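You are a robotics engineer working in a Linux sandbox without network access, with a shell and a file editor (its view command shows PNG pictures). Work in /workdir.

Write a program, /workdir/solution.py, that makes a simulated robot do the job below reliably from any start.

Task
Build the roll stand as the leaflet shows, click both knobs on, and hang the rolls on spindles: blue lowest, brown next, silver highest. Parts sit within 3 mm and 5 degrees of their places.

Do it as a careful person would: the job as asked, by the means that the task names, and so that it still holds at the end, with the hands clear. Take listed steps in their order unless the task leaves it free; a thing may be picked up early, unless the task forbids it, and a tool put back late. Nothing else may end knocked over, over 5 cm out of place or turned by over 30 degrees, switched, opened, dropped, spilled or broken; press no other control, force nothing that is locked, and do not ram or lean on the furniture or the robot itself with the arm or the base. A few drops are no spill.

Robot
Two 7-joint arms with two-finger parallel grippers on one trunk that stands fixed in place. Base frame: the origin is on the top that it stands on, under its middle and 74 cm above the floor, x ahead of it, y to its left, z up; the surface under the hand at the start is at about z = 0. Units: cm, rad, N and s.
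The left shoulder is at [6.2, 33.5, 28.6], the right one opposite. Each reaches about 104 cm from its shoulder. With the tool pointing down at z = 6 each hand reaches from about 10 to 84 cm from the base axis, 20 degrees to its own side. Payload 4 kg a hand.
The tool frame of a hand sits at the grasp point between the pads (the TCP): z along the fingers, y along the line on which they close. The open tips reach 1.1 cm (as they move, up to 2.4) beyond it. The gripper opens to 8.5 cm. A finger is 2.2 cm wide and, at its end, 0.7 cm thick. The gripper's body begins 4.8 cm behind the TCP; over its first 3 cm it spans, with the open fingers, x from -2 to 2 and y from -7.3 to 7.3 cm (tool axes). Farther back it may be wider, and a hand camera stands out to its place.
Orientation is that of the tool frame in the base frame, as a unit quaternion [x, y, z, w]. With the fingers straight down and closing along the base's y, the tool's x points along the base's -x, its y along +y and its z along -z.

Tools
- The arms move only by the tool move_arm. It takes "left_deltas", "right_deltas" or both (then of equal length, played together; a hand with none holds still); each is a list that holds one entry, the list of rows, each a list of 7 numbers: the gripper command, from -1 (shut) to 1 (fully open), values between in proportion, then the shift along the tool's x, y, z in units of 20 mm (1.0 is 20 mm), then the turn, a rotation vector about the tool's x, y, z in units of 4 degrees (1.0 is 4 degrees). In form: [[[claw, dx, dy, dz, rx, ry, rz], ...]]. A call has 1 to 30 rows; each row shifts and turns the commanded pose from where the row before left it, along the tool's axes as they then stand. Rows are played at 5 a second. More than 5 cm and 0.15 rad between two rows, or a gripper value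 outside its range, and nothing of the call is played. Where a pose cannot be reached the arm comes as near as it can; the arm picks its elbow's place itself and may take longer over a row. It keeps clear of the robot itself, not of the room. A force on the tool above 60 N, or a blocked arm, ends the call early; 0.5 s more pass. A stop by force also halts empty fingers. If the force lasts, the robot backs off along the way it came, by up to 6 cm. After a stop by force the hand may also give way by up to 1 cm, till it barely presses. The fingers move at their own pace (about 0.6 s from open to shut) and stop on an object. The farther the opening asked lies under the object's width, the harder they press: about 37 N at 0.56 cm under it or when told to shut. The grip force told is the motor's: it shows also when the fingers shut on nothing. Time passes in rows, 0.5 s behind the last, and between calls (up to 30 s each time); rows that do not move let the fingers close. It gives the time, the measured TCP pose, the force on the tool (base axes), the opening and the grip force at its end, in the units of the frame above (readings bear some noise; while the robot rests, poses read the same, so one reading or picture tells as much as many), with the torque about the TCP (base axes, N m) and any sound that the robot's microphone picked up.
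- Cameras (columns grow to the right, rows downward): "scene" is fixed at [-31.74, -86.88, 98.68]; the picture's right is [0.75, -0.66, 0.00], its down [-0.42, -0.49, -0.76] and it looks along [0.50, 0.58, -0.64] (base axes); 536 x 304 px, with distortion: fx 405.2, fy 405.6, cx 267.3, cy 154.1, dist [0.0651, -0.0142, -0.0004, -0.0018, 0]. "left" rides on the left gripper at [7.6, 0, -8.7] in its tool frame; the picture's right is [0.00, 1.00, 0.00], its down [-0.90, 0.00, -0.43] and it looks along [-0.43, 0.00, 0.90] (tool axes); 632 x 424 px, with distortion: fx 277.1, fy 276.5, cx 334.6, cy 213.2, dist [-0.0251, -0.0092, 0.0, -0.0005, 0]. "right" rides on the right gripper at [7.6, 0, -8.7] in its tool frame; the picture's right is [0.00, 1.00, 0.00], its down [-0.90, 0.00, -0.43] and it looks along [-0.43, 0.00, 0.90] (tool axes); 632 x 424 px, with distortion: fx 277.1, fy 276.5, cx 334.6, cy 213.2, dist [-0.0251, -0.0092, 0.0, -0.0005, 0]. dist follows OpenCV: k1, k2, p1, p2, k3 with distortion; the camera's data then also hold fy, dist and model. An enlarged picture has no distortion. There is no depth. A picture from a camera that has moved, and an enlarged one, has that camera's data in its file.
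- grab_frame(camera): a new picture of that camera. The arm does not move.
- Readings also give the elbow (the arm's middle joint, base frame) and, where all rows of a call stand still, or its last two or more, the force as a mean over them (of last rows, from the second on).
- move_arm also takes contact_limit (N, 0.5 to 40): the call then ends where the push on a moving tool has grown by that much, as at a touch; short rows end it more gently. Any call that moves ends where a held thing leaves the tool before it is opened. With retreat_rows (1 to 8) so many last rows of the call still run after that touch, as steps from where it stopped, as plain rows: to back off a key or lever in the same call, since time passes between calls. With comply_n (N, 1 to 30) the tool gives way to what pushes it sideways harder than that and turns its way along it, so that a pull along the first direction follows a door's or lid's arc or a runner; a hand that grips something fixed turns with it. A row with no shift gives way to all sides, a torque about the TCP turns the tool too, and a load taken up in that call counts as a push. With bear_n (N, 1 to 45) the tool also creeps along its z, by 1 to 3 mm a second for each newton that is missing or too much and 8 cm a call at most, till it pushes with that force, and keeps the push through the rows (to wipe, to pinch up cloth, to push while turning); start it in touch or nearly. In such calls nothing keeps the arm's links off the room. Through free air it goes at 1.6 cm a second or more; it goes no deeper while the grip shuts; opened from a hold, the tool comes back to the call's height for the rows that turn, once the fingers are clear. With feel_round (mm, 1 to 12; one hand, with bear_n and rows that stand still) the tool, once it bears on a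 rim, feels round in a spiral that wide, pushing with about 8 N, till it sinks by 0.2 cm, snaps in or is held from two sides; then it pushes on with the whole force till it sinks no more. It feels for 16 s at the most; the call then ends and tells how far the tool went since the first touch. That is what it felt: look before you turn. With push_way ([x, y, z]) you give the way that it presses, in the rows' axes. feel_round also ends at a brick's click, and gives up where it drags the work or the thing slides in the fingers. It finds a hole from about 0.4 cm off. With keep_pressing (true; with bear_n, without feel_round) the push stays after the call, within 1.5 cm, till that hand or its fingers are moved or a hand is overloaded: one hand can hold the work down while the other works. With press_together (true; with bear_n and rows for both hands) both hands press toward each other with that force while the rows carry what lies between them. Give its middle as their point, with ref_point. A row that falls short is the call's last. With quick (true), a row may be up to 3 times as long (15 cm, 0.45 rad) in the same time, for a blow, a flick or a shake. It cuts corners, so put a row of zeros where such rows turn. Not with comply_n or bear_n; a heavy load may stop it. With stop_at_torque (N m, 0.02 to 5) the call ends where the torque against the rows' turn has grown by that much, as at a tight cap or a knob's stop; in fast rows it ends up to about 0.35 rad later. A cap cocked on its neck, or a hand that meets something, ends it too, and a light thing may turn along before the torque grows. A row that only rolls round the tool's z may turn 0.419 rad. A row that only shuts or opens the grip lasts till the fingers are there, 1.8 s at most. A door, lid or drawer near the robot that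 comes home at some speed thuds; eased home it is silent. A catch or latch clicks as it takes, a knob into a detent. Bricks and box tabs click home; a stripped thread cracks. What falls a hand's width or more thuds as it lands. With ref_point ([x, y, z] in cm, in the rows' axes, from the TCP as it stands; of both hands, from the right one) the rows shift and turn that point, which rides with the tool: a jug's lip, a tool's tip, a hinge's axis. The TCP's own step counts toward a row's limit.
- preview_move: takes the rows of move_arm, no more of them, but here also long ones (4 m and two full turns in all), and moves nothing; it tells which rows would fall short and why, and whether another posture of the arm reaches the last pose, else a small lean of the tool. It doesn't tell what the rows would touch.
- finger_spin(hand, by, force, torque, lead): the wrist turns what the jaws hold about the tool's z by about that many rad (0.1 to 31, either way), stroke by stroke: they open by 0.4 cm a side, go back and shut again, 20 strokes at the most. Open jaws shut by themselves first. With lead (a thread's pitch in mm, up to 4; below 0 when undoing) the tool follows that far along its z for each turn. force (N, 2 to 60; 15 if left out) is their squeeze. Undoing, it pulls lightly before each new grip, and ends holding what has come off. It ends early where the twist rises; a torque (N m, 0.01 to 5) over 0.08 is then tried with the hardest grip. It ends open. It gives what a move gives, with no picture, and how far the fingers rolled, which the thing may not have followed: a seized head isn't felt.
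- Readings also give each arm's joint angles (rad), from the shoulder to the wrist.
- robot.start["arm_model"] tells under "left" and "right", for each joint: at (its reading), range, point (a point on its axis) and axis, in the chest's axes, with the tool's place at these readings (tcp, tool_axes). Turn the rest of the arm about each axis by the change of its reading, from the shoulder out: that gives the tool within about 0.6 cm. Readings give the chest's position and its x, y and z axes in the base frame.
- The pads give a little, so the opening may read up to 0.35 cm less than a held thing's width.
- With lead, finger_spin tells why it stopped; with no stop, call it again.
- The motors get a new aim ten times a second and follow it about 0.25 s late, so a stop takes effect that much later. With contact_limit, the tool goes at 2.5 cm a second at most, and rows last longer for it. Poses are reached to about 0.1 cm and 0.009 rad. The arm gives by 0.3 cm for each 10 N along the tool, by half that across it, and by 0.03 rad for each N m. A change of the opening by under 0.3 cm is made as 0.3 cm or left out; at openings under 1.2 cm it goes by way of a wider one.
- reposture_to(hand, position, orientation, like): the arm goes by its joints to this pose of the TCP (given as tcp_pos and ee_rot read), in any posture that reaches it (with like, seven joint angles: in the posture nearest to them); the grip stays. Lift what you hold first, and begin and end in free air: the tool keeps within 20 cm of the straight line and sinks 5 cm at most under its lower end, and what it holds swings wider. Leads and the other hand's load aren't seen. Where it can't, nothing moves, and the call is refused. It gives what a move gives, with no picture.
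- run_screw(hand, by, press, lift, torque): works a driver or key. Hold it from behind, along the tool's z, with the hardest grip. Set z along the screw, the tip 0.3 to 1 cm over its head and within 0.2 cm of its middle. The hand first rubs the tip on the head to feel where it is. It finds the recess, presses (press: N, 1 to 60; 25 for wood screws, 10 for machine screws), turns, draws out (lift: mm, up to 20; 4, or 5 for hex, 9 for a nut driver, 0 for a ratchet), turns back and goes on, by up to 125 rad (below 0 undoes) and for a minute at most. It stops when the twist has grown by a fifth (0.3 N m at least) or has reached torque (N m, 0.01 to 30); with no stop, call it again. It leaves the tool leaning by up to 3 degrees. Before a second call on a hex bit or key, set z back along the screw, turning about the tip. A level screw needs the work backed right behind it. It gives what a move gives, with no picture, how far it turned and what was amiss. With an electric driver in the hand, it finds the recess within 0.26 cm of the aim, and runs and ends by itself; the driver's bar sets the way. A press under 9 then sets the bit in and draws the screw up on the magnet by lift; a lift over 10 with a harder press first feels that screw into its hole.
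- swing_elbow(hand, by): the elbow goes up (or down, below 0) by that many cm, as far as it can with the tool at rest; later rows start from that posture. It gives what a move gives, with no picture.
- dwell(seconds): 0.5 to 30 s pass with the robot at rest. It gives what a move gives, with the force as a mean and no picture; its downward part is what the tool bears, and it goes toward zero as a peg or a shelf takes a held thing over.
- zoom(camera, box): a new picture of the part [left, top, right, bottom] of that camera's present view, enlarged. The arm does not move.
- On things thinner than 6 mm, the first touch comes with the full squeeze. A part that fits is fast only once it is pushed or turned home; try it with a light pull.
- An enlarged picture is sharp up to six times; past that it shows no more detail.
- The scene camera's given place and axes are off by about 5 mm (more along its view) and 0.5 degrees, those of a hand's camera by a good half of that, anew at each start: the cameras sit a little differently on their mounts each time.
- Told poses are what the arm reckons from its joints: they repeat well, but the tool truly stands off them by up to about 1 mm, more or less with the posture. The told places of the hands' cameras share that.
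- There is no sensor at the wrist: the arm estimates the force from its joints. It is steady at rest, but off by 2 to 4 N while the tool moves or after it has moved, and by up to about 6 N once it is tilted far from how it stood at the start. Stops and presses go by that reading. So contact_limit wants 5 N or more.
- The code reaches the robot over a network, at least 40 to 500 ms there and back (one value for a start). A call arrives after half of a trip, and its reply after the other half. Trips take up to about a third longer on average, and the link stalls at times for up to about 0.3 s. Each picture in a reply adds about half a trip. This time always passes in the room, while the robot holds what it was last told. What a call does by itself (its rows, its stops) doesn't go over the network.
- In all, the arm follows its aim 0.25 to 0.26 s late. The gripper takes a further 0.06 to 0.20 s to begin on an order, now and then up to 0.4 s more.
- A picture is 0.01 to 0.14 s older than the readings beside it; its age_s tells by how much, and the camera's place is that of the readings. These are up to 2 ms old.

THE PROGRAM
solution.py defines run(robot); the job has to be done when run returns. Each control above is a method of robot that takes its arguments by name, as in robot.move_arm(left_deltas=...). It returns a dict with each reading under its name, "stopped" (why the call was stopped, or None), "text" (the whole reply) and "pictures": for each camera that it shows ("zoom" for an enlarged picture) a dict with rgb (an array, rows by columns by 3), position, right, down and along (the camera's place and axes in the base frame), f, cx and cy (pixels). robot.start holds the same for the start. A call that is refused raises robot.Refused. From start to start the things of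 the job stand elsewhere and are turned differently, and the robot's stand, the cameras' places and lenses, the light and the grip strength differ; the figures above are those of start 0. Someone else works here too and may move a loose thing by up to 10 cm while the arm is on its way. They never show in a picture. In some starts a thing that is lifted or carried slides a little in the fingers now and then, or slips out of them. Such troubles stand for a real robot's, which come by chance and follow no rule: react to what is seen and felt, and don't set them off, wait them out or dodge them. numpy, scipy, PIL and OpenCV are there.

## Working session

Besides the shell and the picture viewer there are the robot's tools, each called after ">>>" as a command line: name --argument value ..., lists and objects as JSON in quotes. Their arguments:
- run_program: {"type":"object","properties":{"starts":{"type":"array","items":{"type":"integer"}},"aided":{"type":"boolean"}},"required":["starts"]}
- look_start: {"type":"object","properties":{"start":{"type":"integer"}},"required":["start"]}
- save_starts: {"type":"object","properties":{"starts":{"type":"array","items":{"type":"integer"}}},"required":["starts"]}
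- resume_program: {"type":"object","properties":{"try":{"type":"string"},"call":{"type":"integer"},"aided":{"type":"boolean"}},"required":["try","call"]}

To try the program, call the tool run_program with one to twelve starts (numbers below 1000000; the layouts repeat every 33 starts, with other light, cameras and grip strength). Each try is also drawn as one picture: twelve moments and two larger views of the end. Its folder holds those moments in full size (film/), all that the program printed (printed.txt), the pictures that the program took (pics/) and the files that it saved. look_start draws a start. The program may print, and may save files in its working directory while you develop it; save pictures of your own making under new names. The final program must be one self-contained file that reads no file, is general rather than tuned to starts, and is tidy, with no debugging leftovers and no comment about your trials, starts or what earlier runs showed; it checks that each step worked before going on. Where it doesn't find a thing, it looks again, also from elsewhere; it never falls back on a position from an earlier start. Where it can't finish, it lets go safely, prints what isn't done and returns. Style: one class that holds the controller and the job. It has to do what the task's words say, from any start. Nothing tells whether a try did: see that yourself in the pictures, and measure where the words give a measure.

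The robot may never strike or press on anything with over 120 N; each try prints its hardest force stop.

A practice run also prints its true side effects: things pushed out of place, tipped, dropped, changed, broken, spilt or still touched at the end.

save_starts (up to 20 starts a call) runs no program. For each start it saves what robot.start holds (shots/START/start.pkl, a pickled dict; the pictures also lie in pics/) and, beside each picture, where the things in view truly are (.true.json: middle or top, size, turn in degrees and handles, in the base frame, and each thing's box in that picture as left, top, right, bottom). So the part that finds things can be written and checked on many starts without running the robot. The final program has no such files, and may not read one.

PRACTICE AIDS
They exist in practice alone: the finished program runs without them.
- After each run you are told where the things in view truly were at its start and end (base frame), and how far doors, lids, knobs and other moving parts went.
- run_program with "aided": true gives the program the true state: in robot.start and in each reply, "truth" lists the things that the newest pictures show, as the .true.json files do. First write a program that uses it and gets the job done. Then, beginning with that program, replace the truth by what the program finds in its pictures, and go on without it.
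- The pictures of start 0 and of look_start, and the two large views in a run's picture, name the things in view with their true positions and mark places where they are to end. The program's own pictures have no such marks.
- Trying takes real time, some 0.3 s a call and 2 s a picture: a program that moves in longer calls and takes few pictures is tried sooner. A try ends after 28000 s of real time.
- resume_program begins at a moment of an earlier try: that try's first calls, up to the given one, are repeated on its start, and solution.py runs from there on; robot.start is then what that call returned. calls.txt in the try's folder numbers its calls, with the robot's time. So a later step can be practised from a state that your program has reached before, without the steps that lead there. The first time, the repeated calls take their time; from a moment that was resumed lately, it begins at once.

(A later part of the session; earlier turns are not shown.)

```bash
cd /workdir; wc -l dev/p*.py; cat dev/p1_shapes.py
```

```text
   639 dev/p1_shapes.py
   398 dev/p2_arm.py
   266 dev/p3_vision.py
   136 dev/p4_survey.py
   184 dev/p5_handle.py
   396 dev/p6_job.py
  2019 total
"""Builds the roll stand of the leaflet and hangs the three rolls on it.

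Parts are found by fitting their outlines to the pictures of the hand cameras.  Grips and paths are
chosen with a model of the arms and the bench, and each step is checked before the next begins.
Lengths are in cm, angles in degrees (joints in rad), and poses are 4 x 4 matrices.
"""
import heapq
import itertools
from functools import lru_cache, partial
from types import SimpleNamespace as Record

import cv2
import numpy as np
from scipy import fft
from scipy.spatial.transform import Rotation

HANDS = ("left", "right")
OTHER = {"left": "right", "right": "left"}
X, Y, Z = np.eye(3)
OPEN = 8.5


# ---------------------------------------------------------------- poses

def shift(x=0.0, y=0.0, z=0.0):
    pose = np.eye(4)
    pose[:3, 3] = x, y, z
    return pose


def turn(axis, degrees):
    pose = np.eye(4)
    pose[:3, :3] = cv2.Rodrigues(np.asarray(axis, float) * np.radians(degrees))[0]
    return pose


def frame(x, y, origin=(0, 0, 0)):
    """The pose with this x axis, and its y axis as near to y as can be."""
    pose = shift(*origin)
    z = unit(np.cross(x, y))
    pose[:3, :3] = np.column_stack([unit(x), np.cross(z, unit(x)), z])
    return pose


def motion(step):
    """The pose for six numbers: a shift and a rotation vector in degrees."""
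    return shift(*step[:3]) @ turn(step[3:], 1.0)


def gap(a, b):
    """The six numbers that lead from pose a to pose b, in a's axes."""
    between = inverse(a) @ b
    return np.r_[between[:3, 3], Rotation.from_matrix(between[:3, :3]).as_rotvec(degrees=True)]


def inverse(pose):
    back = np.eye(4)
    back[:3, :3] = pose[:3, :3].T
    back[:3, 3] = -pose[:3, :3].T @ pose[:3, 3]
    return back


def moved(pose, points):
    return points @ pose[:3, :3].T + pose[:3, 3]


def norm(vectors):
    return np.sqrt(np.sum(np.square(vectors), axis=-1))


def unit(vectors):
    return np.asarray(vectors, float) / np.maximum(norm(vectors), 1e-9)[..., None]


def heading(vector):
    return np.degrees(np.arctan2(vector[1], vector[0]))


def angle(a, b):
    return np.degrees(np.arccos(np.clip(unit(a) @ unit(b), -1, 1)))


def carried(pose, balls):
    """Balls are rows of x, y, z and radius."""
    return np.c_[moved(pose, balls[:, :3]), balls[:, 3]]


def apart(balls, others):
    """The least distance between two sets of balls."""
    squares = np.sum(balls[:, :3] ** 2, 1)[:, None] + np.sum(others[:, :3] ** 2, 1) - 2 * balls[:, :3] @ others[:, :3].T
    return np.min(np.sqrt(np.maximum(squares, 0)) - balls[:, 3:] - others[:, 3], initial=np.inf)


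def spaced(a, b, step):
    """Evenly spaced points between a and b, the ends left out."""
    count = max(1, int(round(norm(np.subtract(b, a)) / step)))
    return np.add(a, np.outer((np.arange(count) + 0.5) / count, np.subtract(b, a)))


def levelled(pose):
    """The pose flat on the bench that has this one's place and heading."""
    return shift(*pose[:2, 3]) @ turn(Z, heading(pose[:3, 0]))


def upright(pose):
    """Whether the x axis, which is a knob's way from bore to top, points up."""
    return pose[2, 0] > 0.8


def level_ways(a, b):
    """The two ways round from pose a to pose b along which the x axis stays level, the shorter first."""
    yaws = [heading(pose[:3, 0]) for pose in (a, b)]
    spins = [np.degrees(np.arctan2(pose[2, 1], pose[2, 2])) for pose in (a, b)]
    short = (yaws[1] - yaws[0] + 180) % 360 - 180
    for turned in (short, short - np.copysign(360, short)):
        ends = np.r_[a[:3, 3], yaws[0], spins[0]], np.r_[b[:3, 3], yaws[0] + turned, spins[1]]
        yield [shift(*at[:3]) @ turn(Z, at[3]) @ turn(X, at[4]) for at in np.linspace(*ends, int(abs(turned) / 21) + 3)]


def line(stops, step=4.0, degrees=8.0):
    """Poses along the straight lines through the stops, the first stop left out."""
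    poses = []
    for a, b in zip(stops, stops[1:]):
        way = gap(a, b)
        count = max(1, int(np.ceil(norm(way[:3]) / step)), int(np.ceil(norm(way[3:]) / degrees)))
        poses += [a @ motion(way * (k + 1) / count) for k in range(count)]
    return poses


# ---------------------------------------------------------------- shapes

GRID, CELL = 0.05, 0.5


def solid(rings, span=None, place=np.eye(4)):
    """An outline with its holes, drawn out along z over the span, or without a span spun about x."""
    rings = [np.array(ring, float) for ring in rings]
    if span is None:
        rings = [np.vstack([rings[0], rings[0][::-1] * [1, -1]])]
    low, high = rings[0].min(0), rings[0].max(0)
    corner = low - 1.0
    inside = np.zeros(np.ceil((high + 1.0 - corner) / GRID).astype(int)[::-1], np.uint8)
    cv2.fillPoly(inside, [np.round((ring - corner) / GRID * 16).astype(np.int32) for ring in rings], 1, shift=4)
    field = GRID * (cv2.distanceTransform(1 - inside, cv2.DIST_L2, 5) - cv2.distanceTransform(inside, cv2.DIST_L2, 5))
    depth = span or (low[1], high[1])
    return Record(rings=rings, span=span, place=place, back=inverse(place), corner=corner, field=field + GRID * inside,
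                  low=np.r_[low, depth[0]], high=np.r_[high, depth[1]])


def depth_in(piece, points):
    """Signed distance to a solid, of points in its own axes."""
    flat = points[..., :2] if piece.span else np.stack([points[..., 0], norm(points[..., 1:])], -1)
    cell = (flat - piece.corner) / GRID
    held = np.clip(cell, 0, np.array(piece.field.shape[::-1]) - 1)
    index = np.rint(held).astype(int)
    across = piece.field[index[..., 1], index[..., 0]]
    beyond = GRID * norm(cell - held)
    across = np.where(beyond > 0, np.maximum(np.hypot(across, beyond), 0.9 + beyond), across)
    if not piece.span:
        return across
    along = np.maximum(piece.span[0] - points[..., 2], points[..., 2] - piece.span[1])
    return np.where((across > 0) & (along > 0), np.hypot(across, along), np.maximum(across, along))


def distance(shape, points):
    return np.min([depth_in(piece, moved(piece.back, points)) for piece in shape.solids], axis=0)


def edge_points(piece, step):
    """Rows of point, direction and the normals of both faces, along the sharp edges of a solid."""
    rows = []
    if not piece.span:
        profile = piece.rings[0][:len(piece.rings[0]) // 2]
        if np.all(profile[0] == profile[-1]):
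            profile = np.vstack([profile, profile[1]])
        for before, at, after in zip(profile, profile[1:], profile[2:]):
            normals = unit(np.array([at - before, after - at]))[:, ::-1] * [-1, 1]
            for a in np.linspace(0, 2 * np.pi, max(16, int(2 * np.pi * at[1] / step)), endpoint=False):
                out = np.array([0, np.cos(a), np.sin(a)])
                rows.append([at[0] * X + at[1] * out, np.cross(X, out)] + [n[0] * X + n[1] * out for n in normals])
    for k, ring in enumerate(piece.rings if piece.span else []):
        ring = np.c_[ring, np.zeros(len(ring))]
        ways = unit(np.roll(ring, -1, 0) - ring)
        outward = np.sign(np.cross(ring, np.roll(ring, -1, 0))[:, 2].sum()) * (-1 if k else 1)
        normals = outward * np.cross(ways, Z)
        for i, (a, b) in enumerate(zip(ring, np.roll(ring, -1, 0))):
            for height, face in zip(piece.span, (-Z, Z)):
                rows += [[p + height * Z, ways[i], normals[i], face] for p in spaced(a, b, step)]
            if angle(ways[i - 1], ways[i]) > 24:
                rows += [[p, Z, normals[i - 1], normals[i]]
                         for p in spaced(a + piece.span[0] * Z, a + piece.span[1] * Z, step)]
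    rows = np.array(rows) @ piece.place[:3, :3].T
    rows[:, 0] += piece.place[:3, 3]
    return rows


def limb_points(piece, eye, step):
    """Rows like those of edge_points, along the outline that a spun solid shows to the eye."""
    eye, profile = moved(piece.back, eye), piece.rings[0][:len(piece.rings[0]) // 2]
    rows = [np.zeros((0, 4, 3))]
    for a, b in zip(profile, profile[1:]):
        ahead, up = unit(b - a)
        if ahead > 0.5 and a[1] > 0:
            x, radius = spaced(a, b, step).T
            reach = np.clip((radius + up * (eye[0] - x) / ahead) / max(norm(eye[1:]), 1e-6), -1, 1)
            for side in (-1, 1):
                round_by = np.arctan2(eye[2], eye[1]) + side * np.arccos(reach)
                out = np.c_[0 * x, np.cos(round_by), np.sin(round_by)]
                points, normals = np.outer(x, X) + radius[:, None] * out, ahead * out - up * X
                lean = 0.3 * unit(eye - points)
                rows.append(np.stack([points, ahead * X + up * out, normals + lean, normals - lean], 1)[abs(reach) < 1])
    rows = np.vstack(rows) @ piece.place[:3, :3].T
    rows[:, 0] += piece.place[:3, 3]
    return rows


def skin_points(piece, step):
    """Rows of point and normal, spread over the faces of a solid."""
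    rows = []
    if piece.span:
        cells = np.array(list(itertools.product(*[spaced([a], [b], step)[:, 0] for a, b in zip(piece.low, piece.high)][:2], [0.0])))
        cells = cells[depth_in(piece, cells + np.mean(piece.span) * Z) < -0.2]
        rows += [[p + height * Z, face] for height, face in zip(piece.span, (-Z, Z)) for p in cells]
        ring = np.c_[piece.rings[0], np.full(len(piece.rings[0]), np.mean(piece.span))]
        outward = np.sign(np.cross(ring, np.roll(ring, -1, 0))[:, 2].sum())
        for a, b in zip(ring, np.roll(ring, -1, 0)):
            rows += [[p, outward * np.cross(unit(b - a), Z)] for p in spaced(a, b, step)]
    else:
        profile = piece.rings[0][:len(piece.rings[0]) // 2]
        for a, b in zip(profile, profile[1:]):
            n = unit(b - a)[::-1] * [-1, 1]
            for p, t in itertools.product(spaced(a, b, step), np.linspace(0, 2 * np.pi, 12, endpoint=False)):
                out = np.array([0, np.cos(t), np.sin(t)])
                rows.append([p[0] * X + p[1] * out, n[0] * X + n[1] * out])
    rows = np.array(rows) @ piece.place[:3, :3].T
    rows[:, 0] += piece.place[:3, 3]
    return rows


def shape(solids, colour=None, step=0.4, width=None):
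    """A rigid thing; width is what the fingers span when they hold it."""
    edges = np.vstack([edge_points(piece, step) for piece in solids])
    skin = np.vstack([skin_points(piece, 2 * step) for piece in solids])
    points = np.vstack([edges[::2, 0], skin[:, 0]])
    middle = (points.min(0) + points.max(0)) / 2
    return Record(solids=solids, colour=colour, width=width, edges=edges, skin=skin, points=points, step=step,
                  middle=middle, radius=norm(points - middle).max())


def oblong(x, y, radius=0.0, at=(0, 0)):
    """Outline with half sizes x and y, and rounded corners."""
    ring = []
    for k, signs in enumerate([(1, 1), (-1, 1), (-1, -1), (1, -1)]):
        for a in np.radians(90 * k + (np.linspace(0, 90, 5) if radius else np.zeros(1))):
            ring.append(np.multiply(signs, [x - radius, y - radius]) + radius * np.array([np.cos(a), np.sin(a)]) + at)
    return ring


def circle(radius, at):
    return [np.add(at, [radius * np.cos(a), radius * np.sin(a)]) for a in np.radians(np.arange(0, 360, 20))]


def mirrored(half):
    return [(-x, y) for x, y in half[::-1]] + list(half)


def notch(x, floor, half, rise, flare):
    """A panel's notch, from its higher side to its lower one."""
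    top, (wider, lower) = floor + rise, flare
    side = [(half + wider, top), (half, top - lower), (half, floor)]
    return [(x + a, y) for a, y in side] + [(x - a, y) for a, y in side[::-1]]


def roll_shape(radius, width, colour):
    profile = [(-ROLL_END, CORE), (-ROLL_END, radius), (ROLL_END, radius), (ROLL_END, CORE), (-ROLL_END, CORE)]
    return shape([solid([profile])], colour, width=width)


def tray_shape(cradles, height, reach):
    posts = [solid([oblong(reach, 0.5, at=(x, y))], (1, height)) for x in cradles for y in (-7.7, 7.7)]
    return shape([solid([oblong(15, 15)], (0, 1))] + posts, "grey", step=1.0)


# The stand's axes: x along the spindles, y from the low front to the high back, z up from the bench.
SLOT_X, BASE_TOP = 11.3, 2.0
RAIL_Y, RAIL_FLOOR, RAIL_NOTCH = -9.2, 2.3, 1.2
STUD_Y, POST_TOP, STUD_TOP = 9.3, 12.6, 14.7
SEATS = {"silver": (5.5, 7.8), "brown": (0.0, 5.8), "blue": (-5.5, 3.8)}
CORE, SPINDLE_RADIUS, NECK_RADIUS, SPINDLE_END, ROLL_END = 1.3, 0.8, 0.4, 14.5, 9.97
SAG = CORE - SPINDLE_RADIUS
KNOB_HEIGHT = KNOB_WIDTH = 2.1
KNOB_LEVELS = KNOB_HEIGHT / 2 + np.array([0, 1, BASE_TOP, BASE_TOP + POST_TOP + 1])

PANEL_OUTLINE = ([(-10.5, 0), (-6, 0), (-6, -0.8), (-5.8, -1), (5.8, -1), (6, -0.8), (6, 0), (10.5, 0),
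                  (10.5, POST_TOP), (8.3, POST_TOP), (8.3, 9.8)]
                 + notch(*SEATS["silver"], 0.55, 2.0, (0.35, 0.7)) + [(3.7, 9.8), (1.8, 7.8)]
                 + notch(*SEATS["brown"], 0.55, 2.0, (0.35, 0.7)) + [(-1.8, 7.8), (-3.7, 5.8)]
                 + notch(*SEATS["blue"], 0.55, 2.0, (0.35, 0.7)) + [(-7.3, 5.8), (-8.0, 3.5)]
                 + notch(RAIL_Y, RAIL_FLOOR, 0.59, 1.2, (0.12, 0.3)) + [(-10.5, 3.5)])
STUD = solid([[(0, 0), (0, 0.4), (2.0, 0.4), (2.1, 0.3), (2.1, 0)]], place=frame(Y, -X, (STUD_Y, POST_TOP, 0)))
SLOTS = [oblong(0.65, 6.05, at=(x, 0)) for x in (-SLOT_X, SLOT_X)]
SHAPES = {
    "base": shape([solid([oblong(13.5, 11, 1.0)] + SLOTS, (0, BASE_TOP))] + [solid([slot], (0, 0.9)) for slot in SLOTS],
                  "wood", step=0.5),
    "panel": shape([solid([PANEL_OUTLINE], (-0.6, 0.6)), STUD], "wood", step=0.3, width=1.2),
    "rail": shape([solid([mirrored([(10.5, -1.5), (10.65, -1.2), (10.65, -0.3), (11.95, -0.3), (11.95, -1.2),
                                    (12.1, -1.5), (13.3, -1.5), (13.3, 1.5)])], (-0.5, 0.5))], "dark", step=0.3, width=1.0),
    "tie": shape([solid([oblong(13.3, 1.4, 0.55)] + [circle(0.5, (x, 0)) for x in (-SLOT_X, SLOT_X)],
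                        (-0.5, 0.5))], "dark", step=0.3, width=2.8),
    "knob": shape([solid([[(-1.05, 0.6), (-1.05, 0.92), (0.6, 1.04), (1.05, 0.68), (1.05, 0), (0.35, 0), (0.35, 0.45),
                           (-0.9, 0.45), (-1.05, 0.6)]])], "red", step=0.15, width=KNOB_WIDTH),
    "spindle": shape([solid([mirrored([(10.1, 0.8), (10.45, NECK_RADIUS), (12.15, NECK_RADIUS), (12.5, 0.8), (14.25, 0.8),
                                       (SPINDLE_END, 0.55), (SPINDLE_END, 0)])])], "white", step=0.3, width=1.6),
    "silver": roll_shape(1.77, 3.5, "silver"),
    "brown": roll_shape(2.2, 4.3, "brown"),
    "blue": roll_shape(2.07, 4.1, "blue"),
    "left tray": tray_shape((-11, -4, 3.3), 3.5, 2.5),
    "right tray": tray_shape((-7.3, -2.5, 2.3, 7.6), 2.4, 1.7),
    "mast foot": shape([solid([oblong(9.5, 3, at=(-1.5, 0))], (0, 11)), solid([circle(5.5, (0, 0))], (0, 8))], step=3.0),
}
UPRIGHT, ON_END, DOWN = frame(X, Z), frame(Z, Y), frame(-X, Y)
CAMERA, CAMERA_PITCH = np.array([7.65, 0, -8.66]), 25.4

# How each kind of part rests at first, and the leeway of that guess.
FLAT, RACKED, LOOSE = (0.7, 0.7, 0.1, 0.2, 0.2, 2.5), (0.8, 0.8, 0.1, 0.7, 0.3, 2.5), (0.8, 0.8, 0.9, 0.1, 4.0, 2.5)
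< truncated lines 334-382 >
...ng)
    knuckle = [np.interp(opening, (0, 3, 5.5, OPEN), v) for v in ((5.7, 6.1, 6.3, 6.35), (-6.7, -7.3, -8.05, -9.0))]
    return [(1.1, [(pad, tip), (pad + 0.7, tip), (pad + 0.7, tip - 3.8), (pad, tip - 3.8)]),
            (0.7, [(pad + 0.7, tip - 0.7), (pad + 1.3, tip - 0.7), (pad + 2.8, tip - 4.2), (pad + 0.7, tip - 3.8)]),
            (1.4, [(pad + 1.3, tip - 3.8), (pad + 3.1, tip - 4.6), (knuckle[0] + 0.65, knuckle[1]),
                   (knuckle[0], knuckle[1] - 0.6), (pad + 1.3, tip - 5.4)]),
            (1.9, [(pad + 0.1, tip - 3.9), (pad + 1.3, tip - 3.9), (2.2, -8.0), (0.7, -8.0)])]


@lru_cache(maxsize=None)
def hand_balls(opening):
    """The hand as rows of x, y, z and radius in the tool's axes, with the room that each needs."""
    balls = []
    for k, (half, outline) in enumerate(finger_pieces(opening)):
        for a, b in zip(outline, outline[1:] + outline[:1]):
            for y, z in [a] + list(spaced(a, b, 0.6 if k < 2 else 1.0)):
                balls += [(x, side * y, z, 0.1 if k < 2 else 0.3) for x in (-half, 0, half) for side in (-1, 1)]
    balls += [(x, y, -5.8, 1.5) for x in (-1, 1) for y in (-2, 0, 2)]
    balls += [(0, y, -8.3, 3.0) for y in (-2, 2)]
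    balls += [(0, 0, z, 4.6) for z in (-11.5, -14.5)] + [(0, 0, z, 5.0) for z in (-18, -22, -26)]
    balls += [(x, y, z, 1.7) for x, z in ((8.0, -9.4), (8.6, -11.0), (5.5, -11.8)) for y in (-1.1, 1.1)]
    balls += [(-4.0, y, z, 1.9) for y in (-1.2, 1.2) for z in (-9.5, -11.8)]
    balls += [(5.0, y, -16.5, 3.4) for y in (-2.2, 2.2)]
    return np.array(balls)


# ---------------------------------------------------------------- holds

# Holds for turning a knob over: the angle off its top, where the tips are, the cost, and the fingers' clearance.
TURNING_HOLDS = [(90, 0.35, 0.6, 4.0, 2.0), (90, 0.35, 0.6, 4.5, 1.0), (90, 0.35, 0.25, 5.0, 0.8), (75, 0.3, 0.5, 4.2, 1.4),
                 (60, 0.2, 0.25, 4.6, 1.4), (45, 0, 0, 5.0, 1.4), (135, 0, 0, 5.0, 1.4), (150, 0.2, -0.15, 5.3, 1.4)]


def pinches(kind, tips, way, across, pitches, clearance, cost=0.0):
    """Holds with the finger tips at a point of the part: cost, tool pose in the part's axes, and opening."""
    part, found = SHAPES[kind], []
    balls = hand_balls(part.width)
    balls = balls[balls[:, 3] > 0.2]
    for pitch in pitches:
        hold = (frame(np.cross(across, way), across, tips) @ shift(z=-0.9) @ turn(Y, pitch)
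                @ shift(z=0.9 - tip_depth(part.width)))
        if np.min(distance(part, moved(hold, balls[:, :3])) - balls[:, 3]) > 0.1:
            found.append((cost + abs(pitch - pitches[0]) / 15, hold, part.width + clearance))
    return found


@lru_cache(maxsize=None)
def holds(kind):
    """The ways to hold a kind of part, the best first; the camera is mostly on the side of the nearer end."""
    some, many = (0, 15, -15), (0, 15, -15, 30, -30, 45, -45)
    if kind == "panel":
        found = [hold for side, cost in ((-1, 0.0), (1, 0.3)) for depth, more in ((5.8, 0.0), (6.5, 0.5))
                 for hold in pinches(kind, (2.4, depth, 0), -Y, side * Z, many[:5], 1.8, cost + more)]
    elif kind == "rail":
        found = pinches(kind, (4.5, -0.1, 0), -Y, Z, many, 2.0) + pinches(kind, (4.5, 0.3, 0), -Y, Z, many, 2.0, 0.5)
    elif kind == "tie":
        found = pinches(kind, (4.5, 0, -0.8), -Z, -Y, many, 1.6) + pinches(kind, (4.5, 0, -0.25), -Z, -Y, many, 1.6, 0.8)
    elif kind == "knob":
        found = [hold for tips, cost in ((-0.6, 0.0), (-0.25, 0.7))
                 for hold in pinches(kind, (tips, 0, 0), -X, Y, many, 2.0, cost)]
        for side, (degrees, x, z, cost, clearance) in itertools.product((1, -1), TURNING_HOLDS):
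            hold = shift(x, 0, side * z) @ turn(Y, side * degrees - 90) @ shift(z=-tip_depth(KNOB_WIDTH))
            found.append((cost, hold, KNOB_WIDTH + clearance))
    elif kind == "spindle":
        found = [hold for x, tips, pitch, cost in ((-13.75, -0.9, 25, 0.0), (-13.65, -0.9, 15, 0.6), (-13.45, -0.9, 0, 1.6), (-13.45, -0.5, 0, 2.3))
                 for hold in pinches(kind, (x, 0, tips), -Z, -Y, [pitch], 1.8, cost)]
    else:
        found = [hold for tips, cost in ((-0.9, 0.0), (-0.5, 0.6)) for hold in pinches(kind, (0.9, 0, tips), -Z, -Y, some, 1.6, cost)]
        found += [hold for x in (0.9, 2.3, -2.3, 3.5, -3.5) for hold in pinches(kind, (x, 0, -0.7), -Z, -Y, some, 1.0, 1.4 * abs(x))]
    return sorted(found, key=lambda hold: hold[0])


def twins(kind, pose):
    """All poses in which the part looks as it does in this one."""
    if kind == "panel":
        return [pose]
    if kind in ("rail", "tie"):
        flips = [np.eye(4), turn(Y, 180)] + [turn(X, 180), turn(Z, 180)] * (kind == "tie")
        return [pose @ flip for flip in flips]
    if abs(pose[2, 0]) < 0.8:
        pose = frame(pose[:3, 0], np.cross(Z, pose[:3, 0]), pose[:3, 3])
    if kind == "knob":
        return [pose @ turn(X, spin) for spin in range(0, 360, 30 if abs(pose[2, 0]) > 0.8 else 15)]
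    spins = [0] + [side * spin for spin in (8, 14, 20, 27, 35, 45, 54, 62, 70) for side in (1, -1)]
    return [pose @ turn(Z, flip) @ turn(X, spin) for flip in (0, 180) for spin in spins]


# ---------------------------------------------------------------- pictures

# Mean and spread of log(red / green), log(blue / green) and log(green), against the bench's colour.
COLOURS = {"wood": ((0.12, -0.39, -0.35), (0.07, 0.12, 0.55)), "dark": ((0.21, -0.02, -0.95), (0.08, 0.10, 0.50)),
           "red": ((0.85, 0.10, -1.20), (0.30, 0.20, 0.70)), "white": ((-0.03, 0.08, 0.20), (0.06, 0.07, 0.33)),
           "blue": ((-0.55, 0.50, -0.50), (0.20, 0.18, 0.60)), "brown": ((0.28, -0.41, -0.65), (0.07, 0.13, 0.50)),
           "silver": ((-0.01, 0.04, -0.30), (0.09, 0.14, 0.90)), "grey": ((-0.06, 0.14, -0.45), (0.06, 0.07, 0.35))}


def likeness(tints, colour):
    """From 0 to 1, how much these tints look like the colour."""
    mean, spread = COLOURS[colour]
    return 1 / (1 + (np.sum(np.square((tints - np.float32(mean)) / np.float32(spread)), -1) / 4) ** 2)


def project(view, points):
    """Pixels and depths of points in a view."""
    seen = moved(inverse(view.pose), points)
    depth = seen[..., 2]
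    flat = seen[..., :2] / np.maximum(depth, 0.3)[..., None]
    k1, k2, p1, p2, k3 = view.dist
    square = np.minimum(np.sum(flat ** 2, -1, keepdims=True), 2.4)
    flat = flat * (1 + square * (k1 + square * (k2 + square * k3)) + 2 * (np.clip(flat, -2, 2) @ [p2, p1])[..., None]) + square * [p2, p1]
    return flat * view.focal + view.centre, depth


def sample(image, pixels):
    if not len(pixels):
        return np.zeros(pixels.shape[:-1] + image.shape[2:])
    maps = np.float32(pixels).reshape(len(pixels), -1, 2)
    found = cv2.remap(image, maps, None, cv2.INTER_LINEAR, borderMode=cv2.BORDER_REPLICATE)
    return found.reshape(pixels.shape[:-1] + image.shape[2:])


def in_sight(view, pixels, depths):
    """Which points lie in the picture and not behind the robot."""
    inside = np.all((pixels > 5) & (pixels < np.array(view.image.shape[1::-1]) - 6), -1) & (depths > 3)
    return inside & (depths < sample(view.screen, pixels / 4))


def hull(view, points):
    """A mask of what these points span in the view."""
    mask, (pixels, depths) = np.zeros(view.image.shape[:2], np.float32), project(view, points)
    if np.sum(depths > 1) > 2:
        cv2.fillConvexPoly(mask, cv2.convexHull(np.int32(pixels[depths > 1])), 1.0)
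    return mask


def hidden(points, eye, part, margin):
    """Which points this part hides from the eye."""
    back = inverse(part.pose)
    points, shape = moved(back, points), part.shape
    rays = unit(moved(back, eye) - points)
    nearest = np.sum((shape.middle - points) * rays, 1)
    half = np.sqrt(np.maximum((shape.radius + 0.5) ** 2 - norm(shape.middle - points) ** 2 + nearest ** 2, 0))
    gone, end = np.maximum(nearest - half, 0.2), np.minimum(nearest + half, norm(moved(back, eye) - points))
    found, going = np.zeros(len(points), bool), np.flatnonzero(end > gone)
    while len(going):
        clear = distance(shape, points[going] + gone[going, None] * rays[going])
        found[going] = clear < margin
        gone[going] += np.maximum(clear - margin, 0.3)
        going = going[~found[going] & (gone[going] < end[going])]
    return found


def outline(part, view, others):
    """The part's edges in sight: points, pixels, outward directions, pixels per cm of shift, and which are its rim."""
    eye = view.pose[:3, 3]
    own_eye = moved(inverse(part.pose), eye)
    rows = np.vstack([part.shape.edges] + [limb_points(piece, own_eye, part.shape.step)
                                           for piece in part.shape.solids if not piece.span])
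    rays = unit(own_eye - rows[:, 0])
    facing = np.sum(rows[:, 2:] * rays[:, None], -1)
    keep = (facing.max(1) > 0.1) & (norm(np.cross(rays, rows[:, 1])) > 0.3)
    rows, rim = rows[keep] @ part.pose[:3, :3].T, facing[keep].min(1) < 0.03
    points = rows[:, 0] + part.pose[:3, 3]
    keep = in_sight(view, *project(view, points)) if len(points) else np.zeros(0, bool)
    for other in [part] + [thing for thing in others if thing is not part]:
        keep[keep] = ~hidden(points[keep], eye, other, -0.06 if other is part else 0.03)
    rows, rim, points = rows[keep], rim[keep], points[keep]
    pixels = project(view, points)[0]
    slopes = (project(view, points[:, None] + 0.01 * np.eye(3))[0] - pixels[:, None]) / 0.01
    across = unit(np.einsum("nij,ni->nj", slopes, rows[:, 1]))[:, ::-1] * [1, -1]
    across *= np.where(np.einsum("nij,ni,nj->n", slopes, rows[:, 2] + rows[:, 3], across) < 0, -1, 1)[:, None]
    return Record(points=points, pixels=pixels, across=across, rim=rim, gain=np.einsum("nij,nj->ni", slopes, across))


def steps_across(view, edges, colour, reach):
    """The likeliest colour steps across each edge, within reach pixels: their offsets and weights."""
    offsets = np.arange(-reach - 3, reach + 3.1, 0.5)
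    lines = edges.pixels[:, None] + offsets[:, None] * edges.across[:, None]
    along = edges.across[:, None, ::-1] * [1.2, -1.2]
    before, on, after = [sample(view.image, lines + k * along) for k in (-1, 0, 1)]
    strip = (before + on + after) / 3
    level = (strip[:, :-8] + strip[:, 8:]) / 2

    def size(change):
        plain = np.sum(change * unit(level), -1)
        return np.sqrt(np.maximum(5 * np.sum(change ** 2, -1) - 4 * plain ** 2, 0))

    rise = size(strip[:, 6:-2] - strip[:, 2:-6])
    slant = size((after - before)[:, 4:-4]) / 1.2
    low, top, high = rise[:, :-2], rise[:, 1:-1], rise[:, 2:]
    places = offsets[5:-5] + 0.25 * (high - low) / np.maximum(2 * top - low - high, 1e-6) * ((top >= low) & (top > high))
    weights = ((top >= low) & (top > high)) * top ** 2 / (top ** 2 + (0.06 * norm(level[:, 1:-1]) + 4) ** 2 + 2 * slant[:, 1:-1] ** 2)
    like = likeness(sample(view.tints, lines), colour)
    inner, outer = like[:, 1:-9], like[:, 9:-1]
    weights *= np.where(edges.rim[:, None], (0.2 + 0.8 * inner) * (1 - 0.4 * outer), 0.2 + 0.6 * np.maximum(inner, outer))
    best = np.argsort(-weights, 1)[:, :3 + int(reach / 6)]
    return np.take_along_axis(places, best, 1), np.take_along_axis(weights, best, 1)


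def edge_field(image, strong):
    """Cosine and sine of twice the direction across each edge, faded out where the step is less than strong."""
    down, right = np.gradient(image, axis=(0, 1))
    return np.array([np.sum(right ** 2 - down ** 2, -1), 2 * np.sum(right * down, -1)]) / (np.sum(right ** 2 + down ** 2, -1) + strong ** 2)


@lru_cache(maxsize=None)
def sketch(kind):
    """A part's outline in a few points round its middle, the way it runs at each, and to which of four sides each belongs."""
    part = SHAPES[kind]
    ring = np.array(PANEL_OUTLINE if kind == "panel" else oblong(*part.solids[0].high[:2])) - part.middle[:2]
    points, ways = np.transpose([(point, unit(b - a)) for a, b in zip(ring, np.roll(ring, -1, 0)) if norm(b - a) > 1.5
                                 for point in spaced(a, b, 2.5)], (1, 0, 2))
    return points, ways, np.eye(4)[np.rint(np.arctan2(*ways.T) * 2 / np.pi).astype(int) % 4]


def sketch_match(kind, middles, turns, views, fields):
    """For many poses at once, how well the part's sketch lies on the views' edge fields; a long part shows its flank to any eye."""
    (points, ways, sides), axes = sketch(kind), turns.as_matrix().transpose(0, 2, 1)[:, :2]
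    hits, counts = 0.0, 0.0
    for view, field in zip(views, fields):
        if kind != "panel":
            axes[:, 1] = unit(np.cross(middles - view.pose[:3, 3], axes[:, 0]))
        pixels, depths = project(view, middles[:, None] + points @ axes)
        right, down = unit(project(view, middles[:, None] + (points + 0.2 * ways) @ axes)[0] - pixels).transpose(2, 0, 1)
        seen = in_sight(view, pixels, depths)
        along = np.sum(sample(field, pixels) * np.dstack([down ** 2 - right ** 2, -2 * right * down]), -1)
        hits += np.sqrt((np.clip(along, 0, 1) * seen) @ sides).sum(1)
        counts += np.sqrt(seen @ sides).sum(1)
    return hits / (counts + np.sqrt(sides.sum(0)).sum())


def unlike(middles, turns, order, least, size, count):
    """The first so many of the poses in this order that differ from all earlier ones by at least that much, at the middle or the ends."""
    order, kept = order[:20 * count + 2000], []
    middles, ways = middles[order], turns[order].apply(X)
    left = np.ones(len(order), bool)
    while len(kept) < count and left.any():
        k = np.argmax(left)
        kept.append(order[k])
        left &= norm(middles - middles[k]) + size * norm(np.cross(ways, ways[k])) > least
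    return np.array(kept)


def leverage(edges, pose):
    """How each edge moves in the picture with the six numbers of a motion about this pose."""
    return np.c_[edges.gain @ pose[:3, :3], np.radians(np.cross(edges.points - pose[:3, 3], edges.gain)) @ pose[:3, :3]]


def align(slopes, places, weights, scales, firsts, expected, spread, blurs):
    """From each first guess, the motion that lays the edges on colour steps; gives the best one."""
    tries, noise = firsts, np.hypot(0.5, 0.025 * scales)
    for blur in blurs:
        width = np.hypot(noise + 0.3, blur * scales)
        off = places - (tries @ slopes.T)[..., None]
        votes = weights * np.exp(-0.5 * (off / width[:, None]) ** 2)
        total = votes.sum(-1) + 0.2
        trust = 0.25 / (total * (noise ** 2 + 0.1 * (blur * scales) ** 2))
        normal = (slopes.T * (trust * votes.sum(-1))[:, None]) @ slopes + np.diag(1 / spread ** 2)
        pull = (trust * np.sum(votes * off, -1)) @ slopes + (expected - tries) / spread ** 2
        tries = tries + np.linalg.solve(normal, pull[..., None])[..., 0]
    merit = 0.25 * np.log(total).sum(1) - 0.5 * np.sum(((tries - expected) / spread) ** 2, 1)
    return tries[np.argmax(merit)]


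class Trouble(Exception):
    """A step did not work out."""
```

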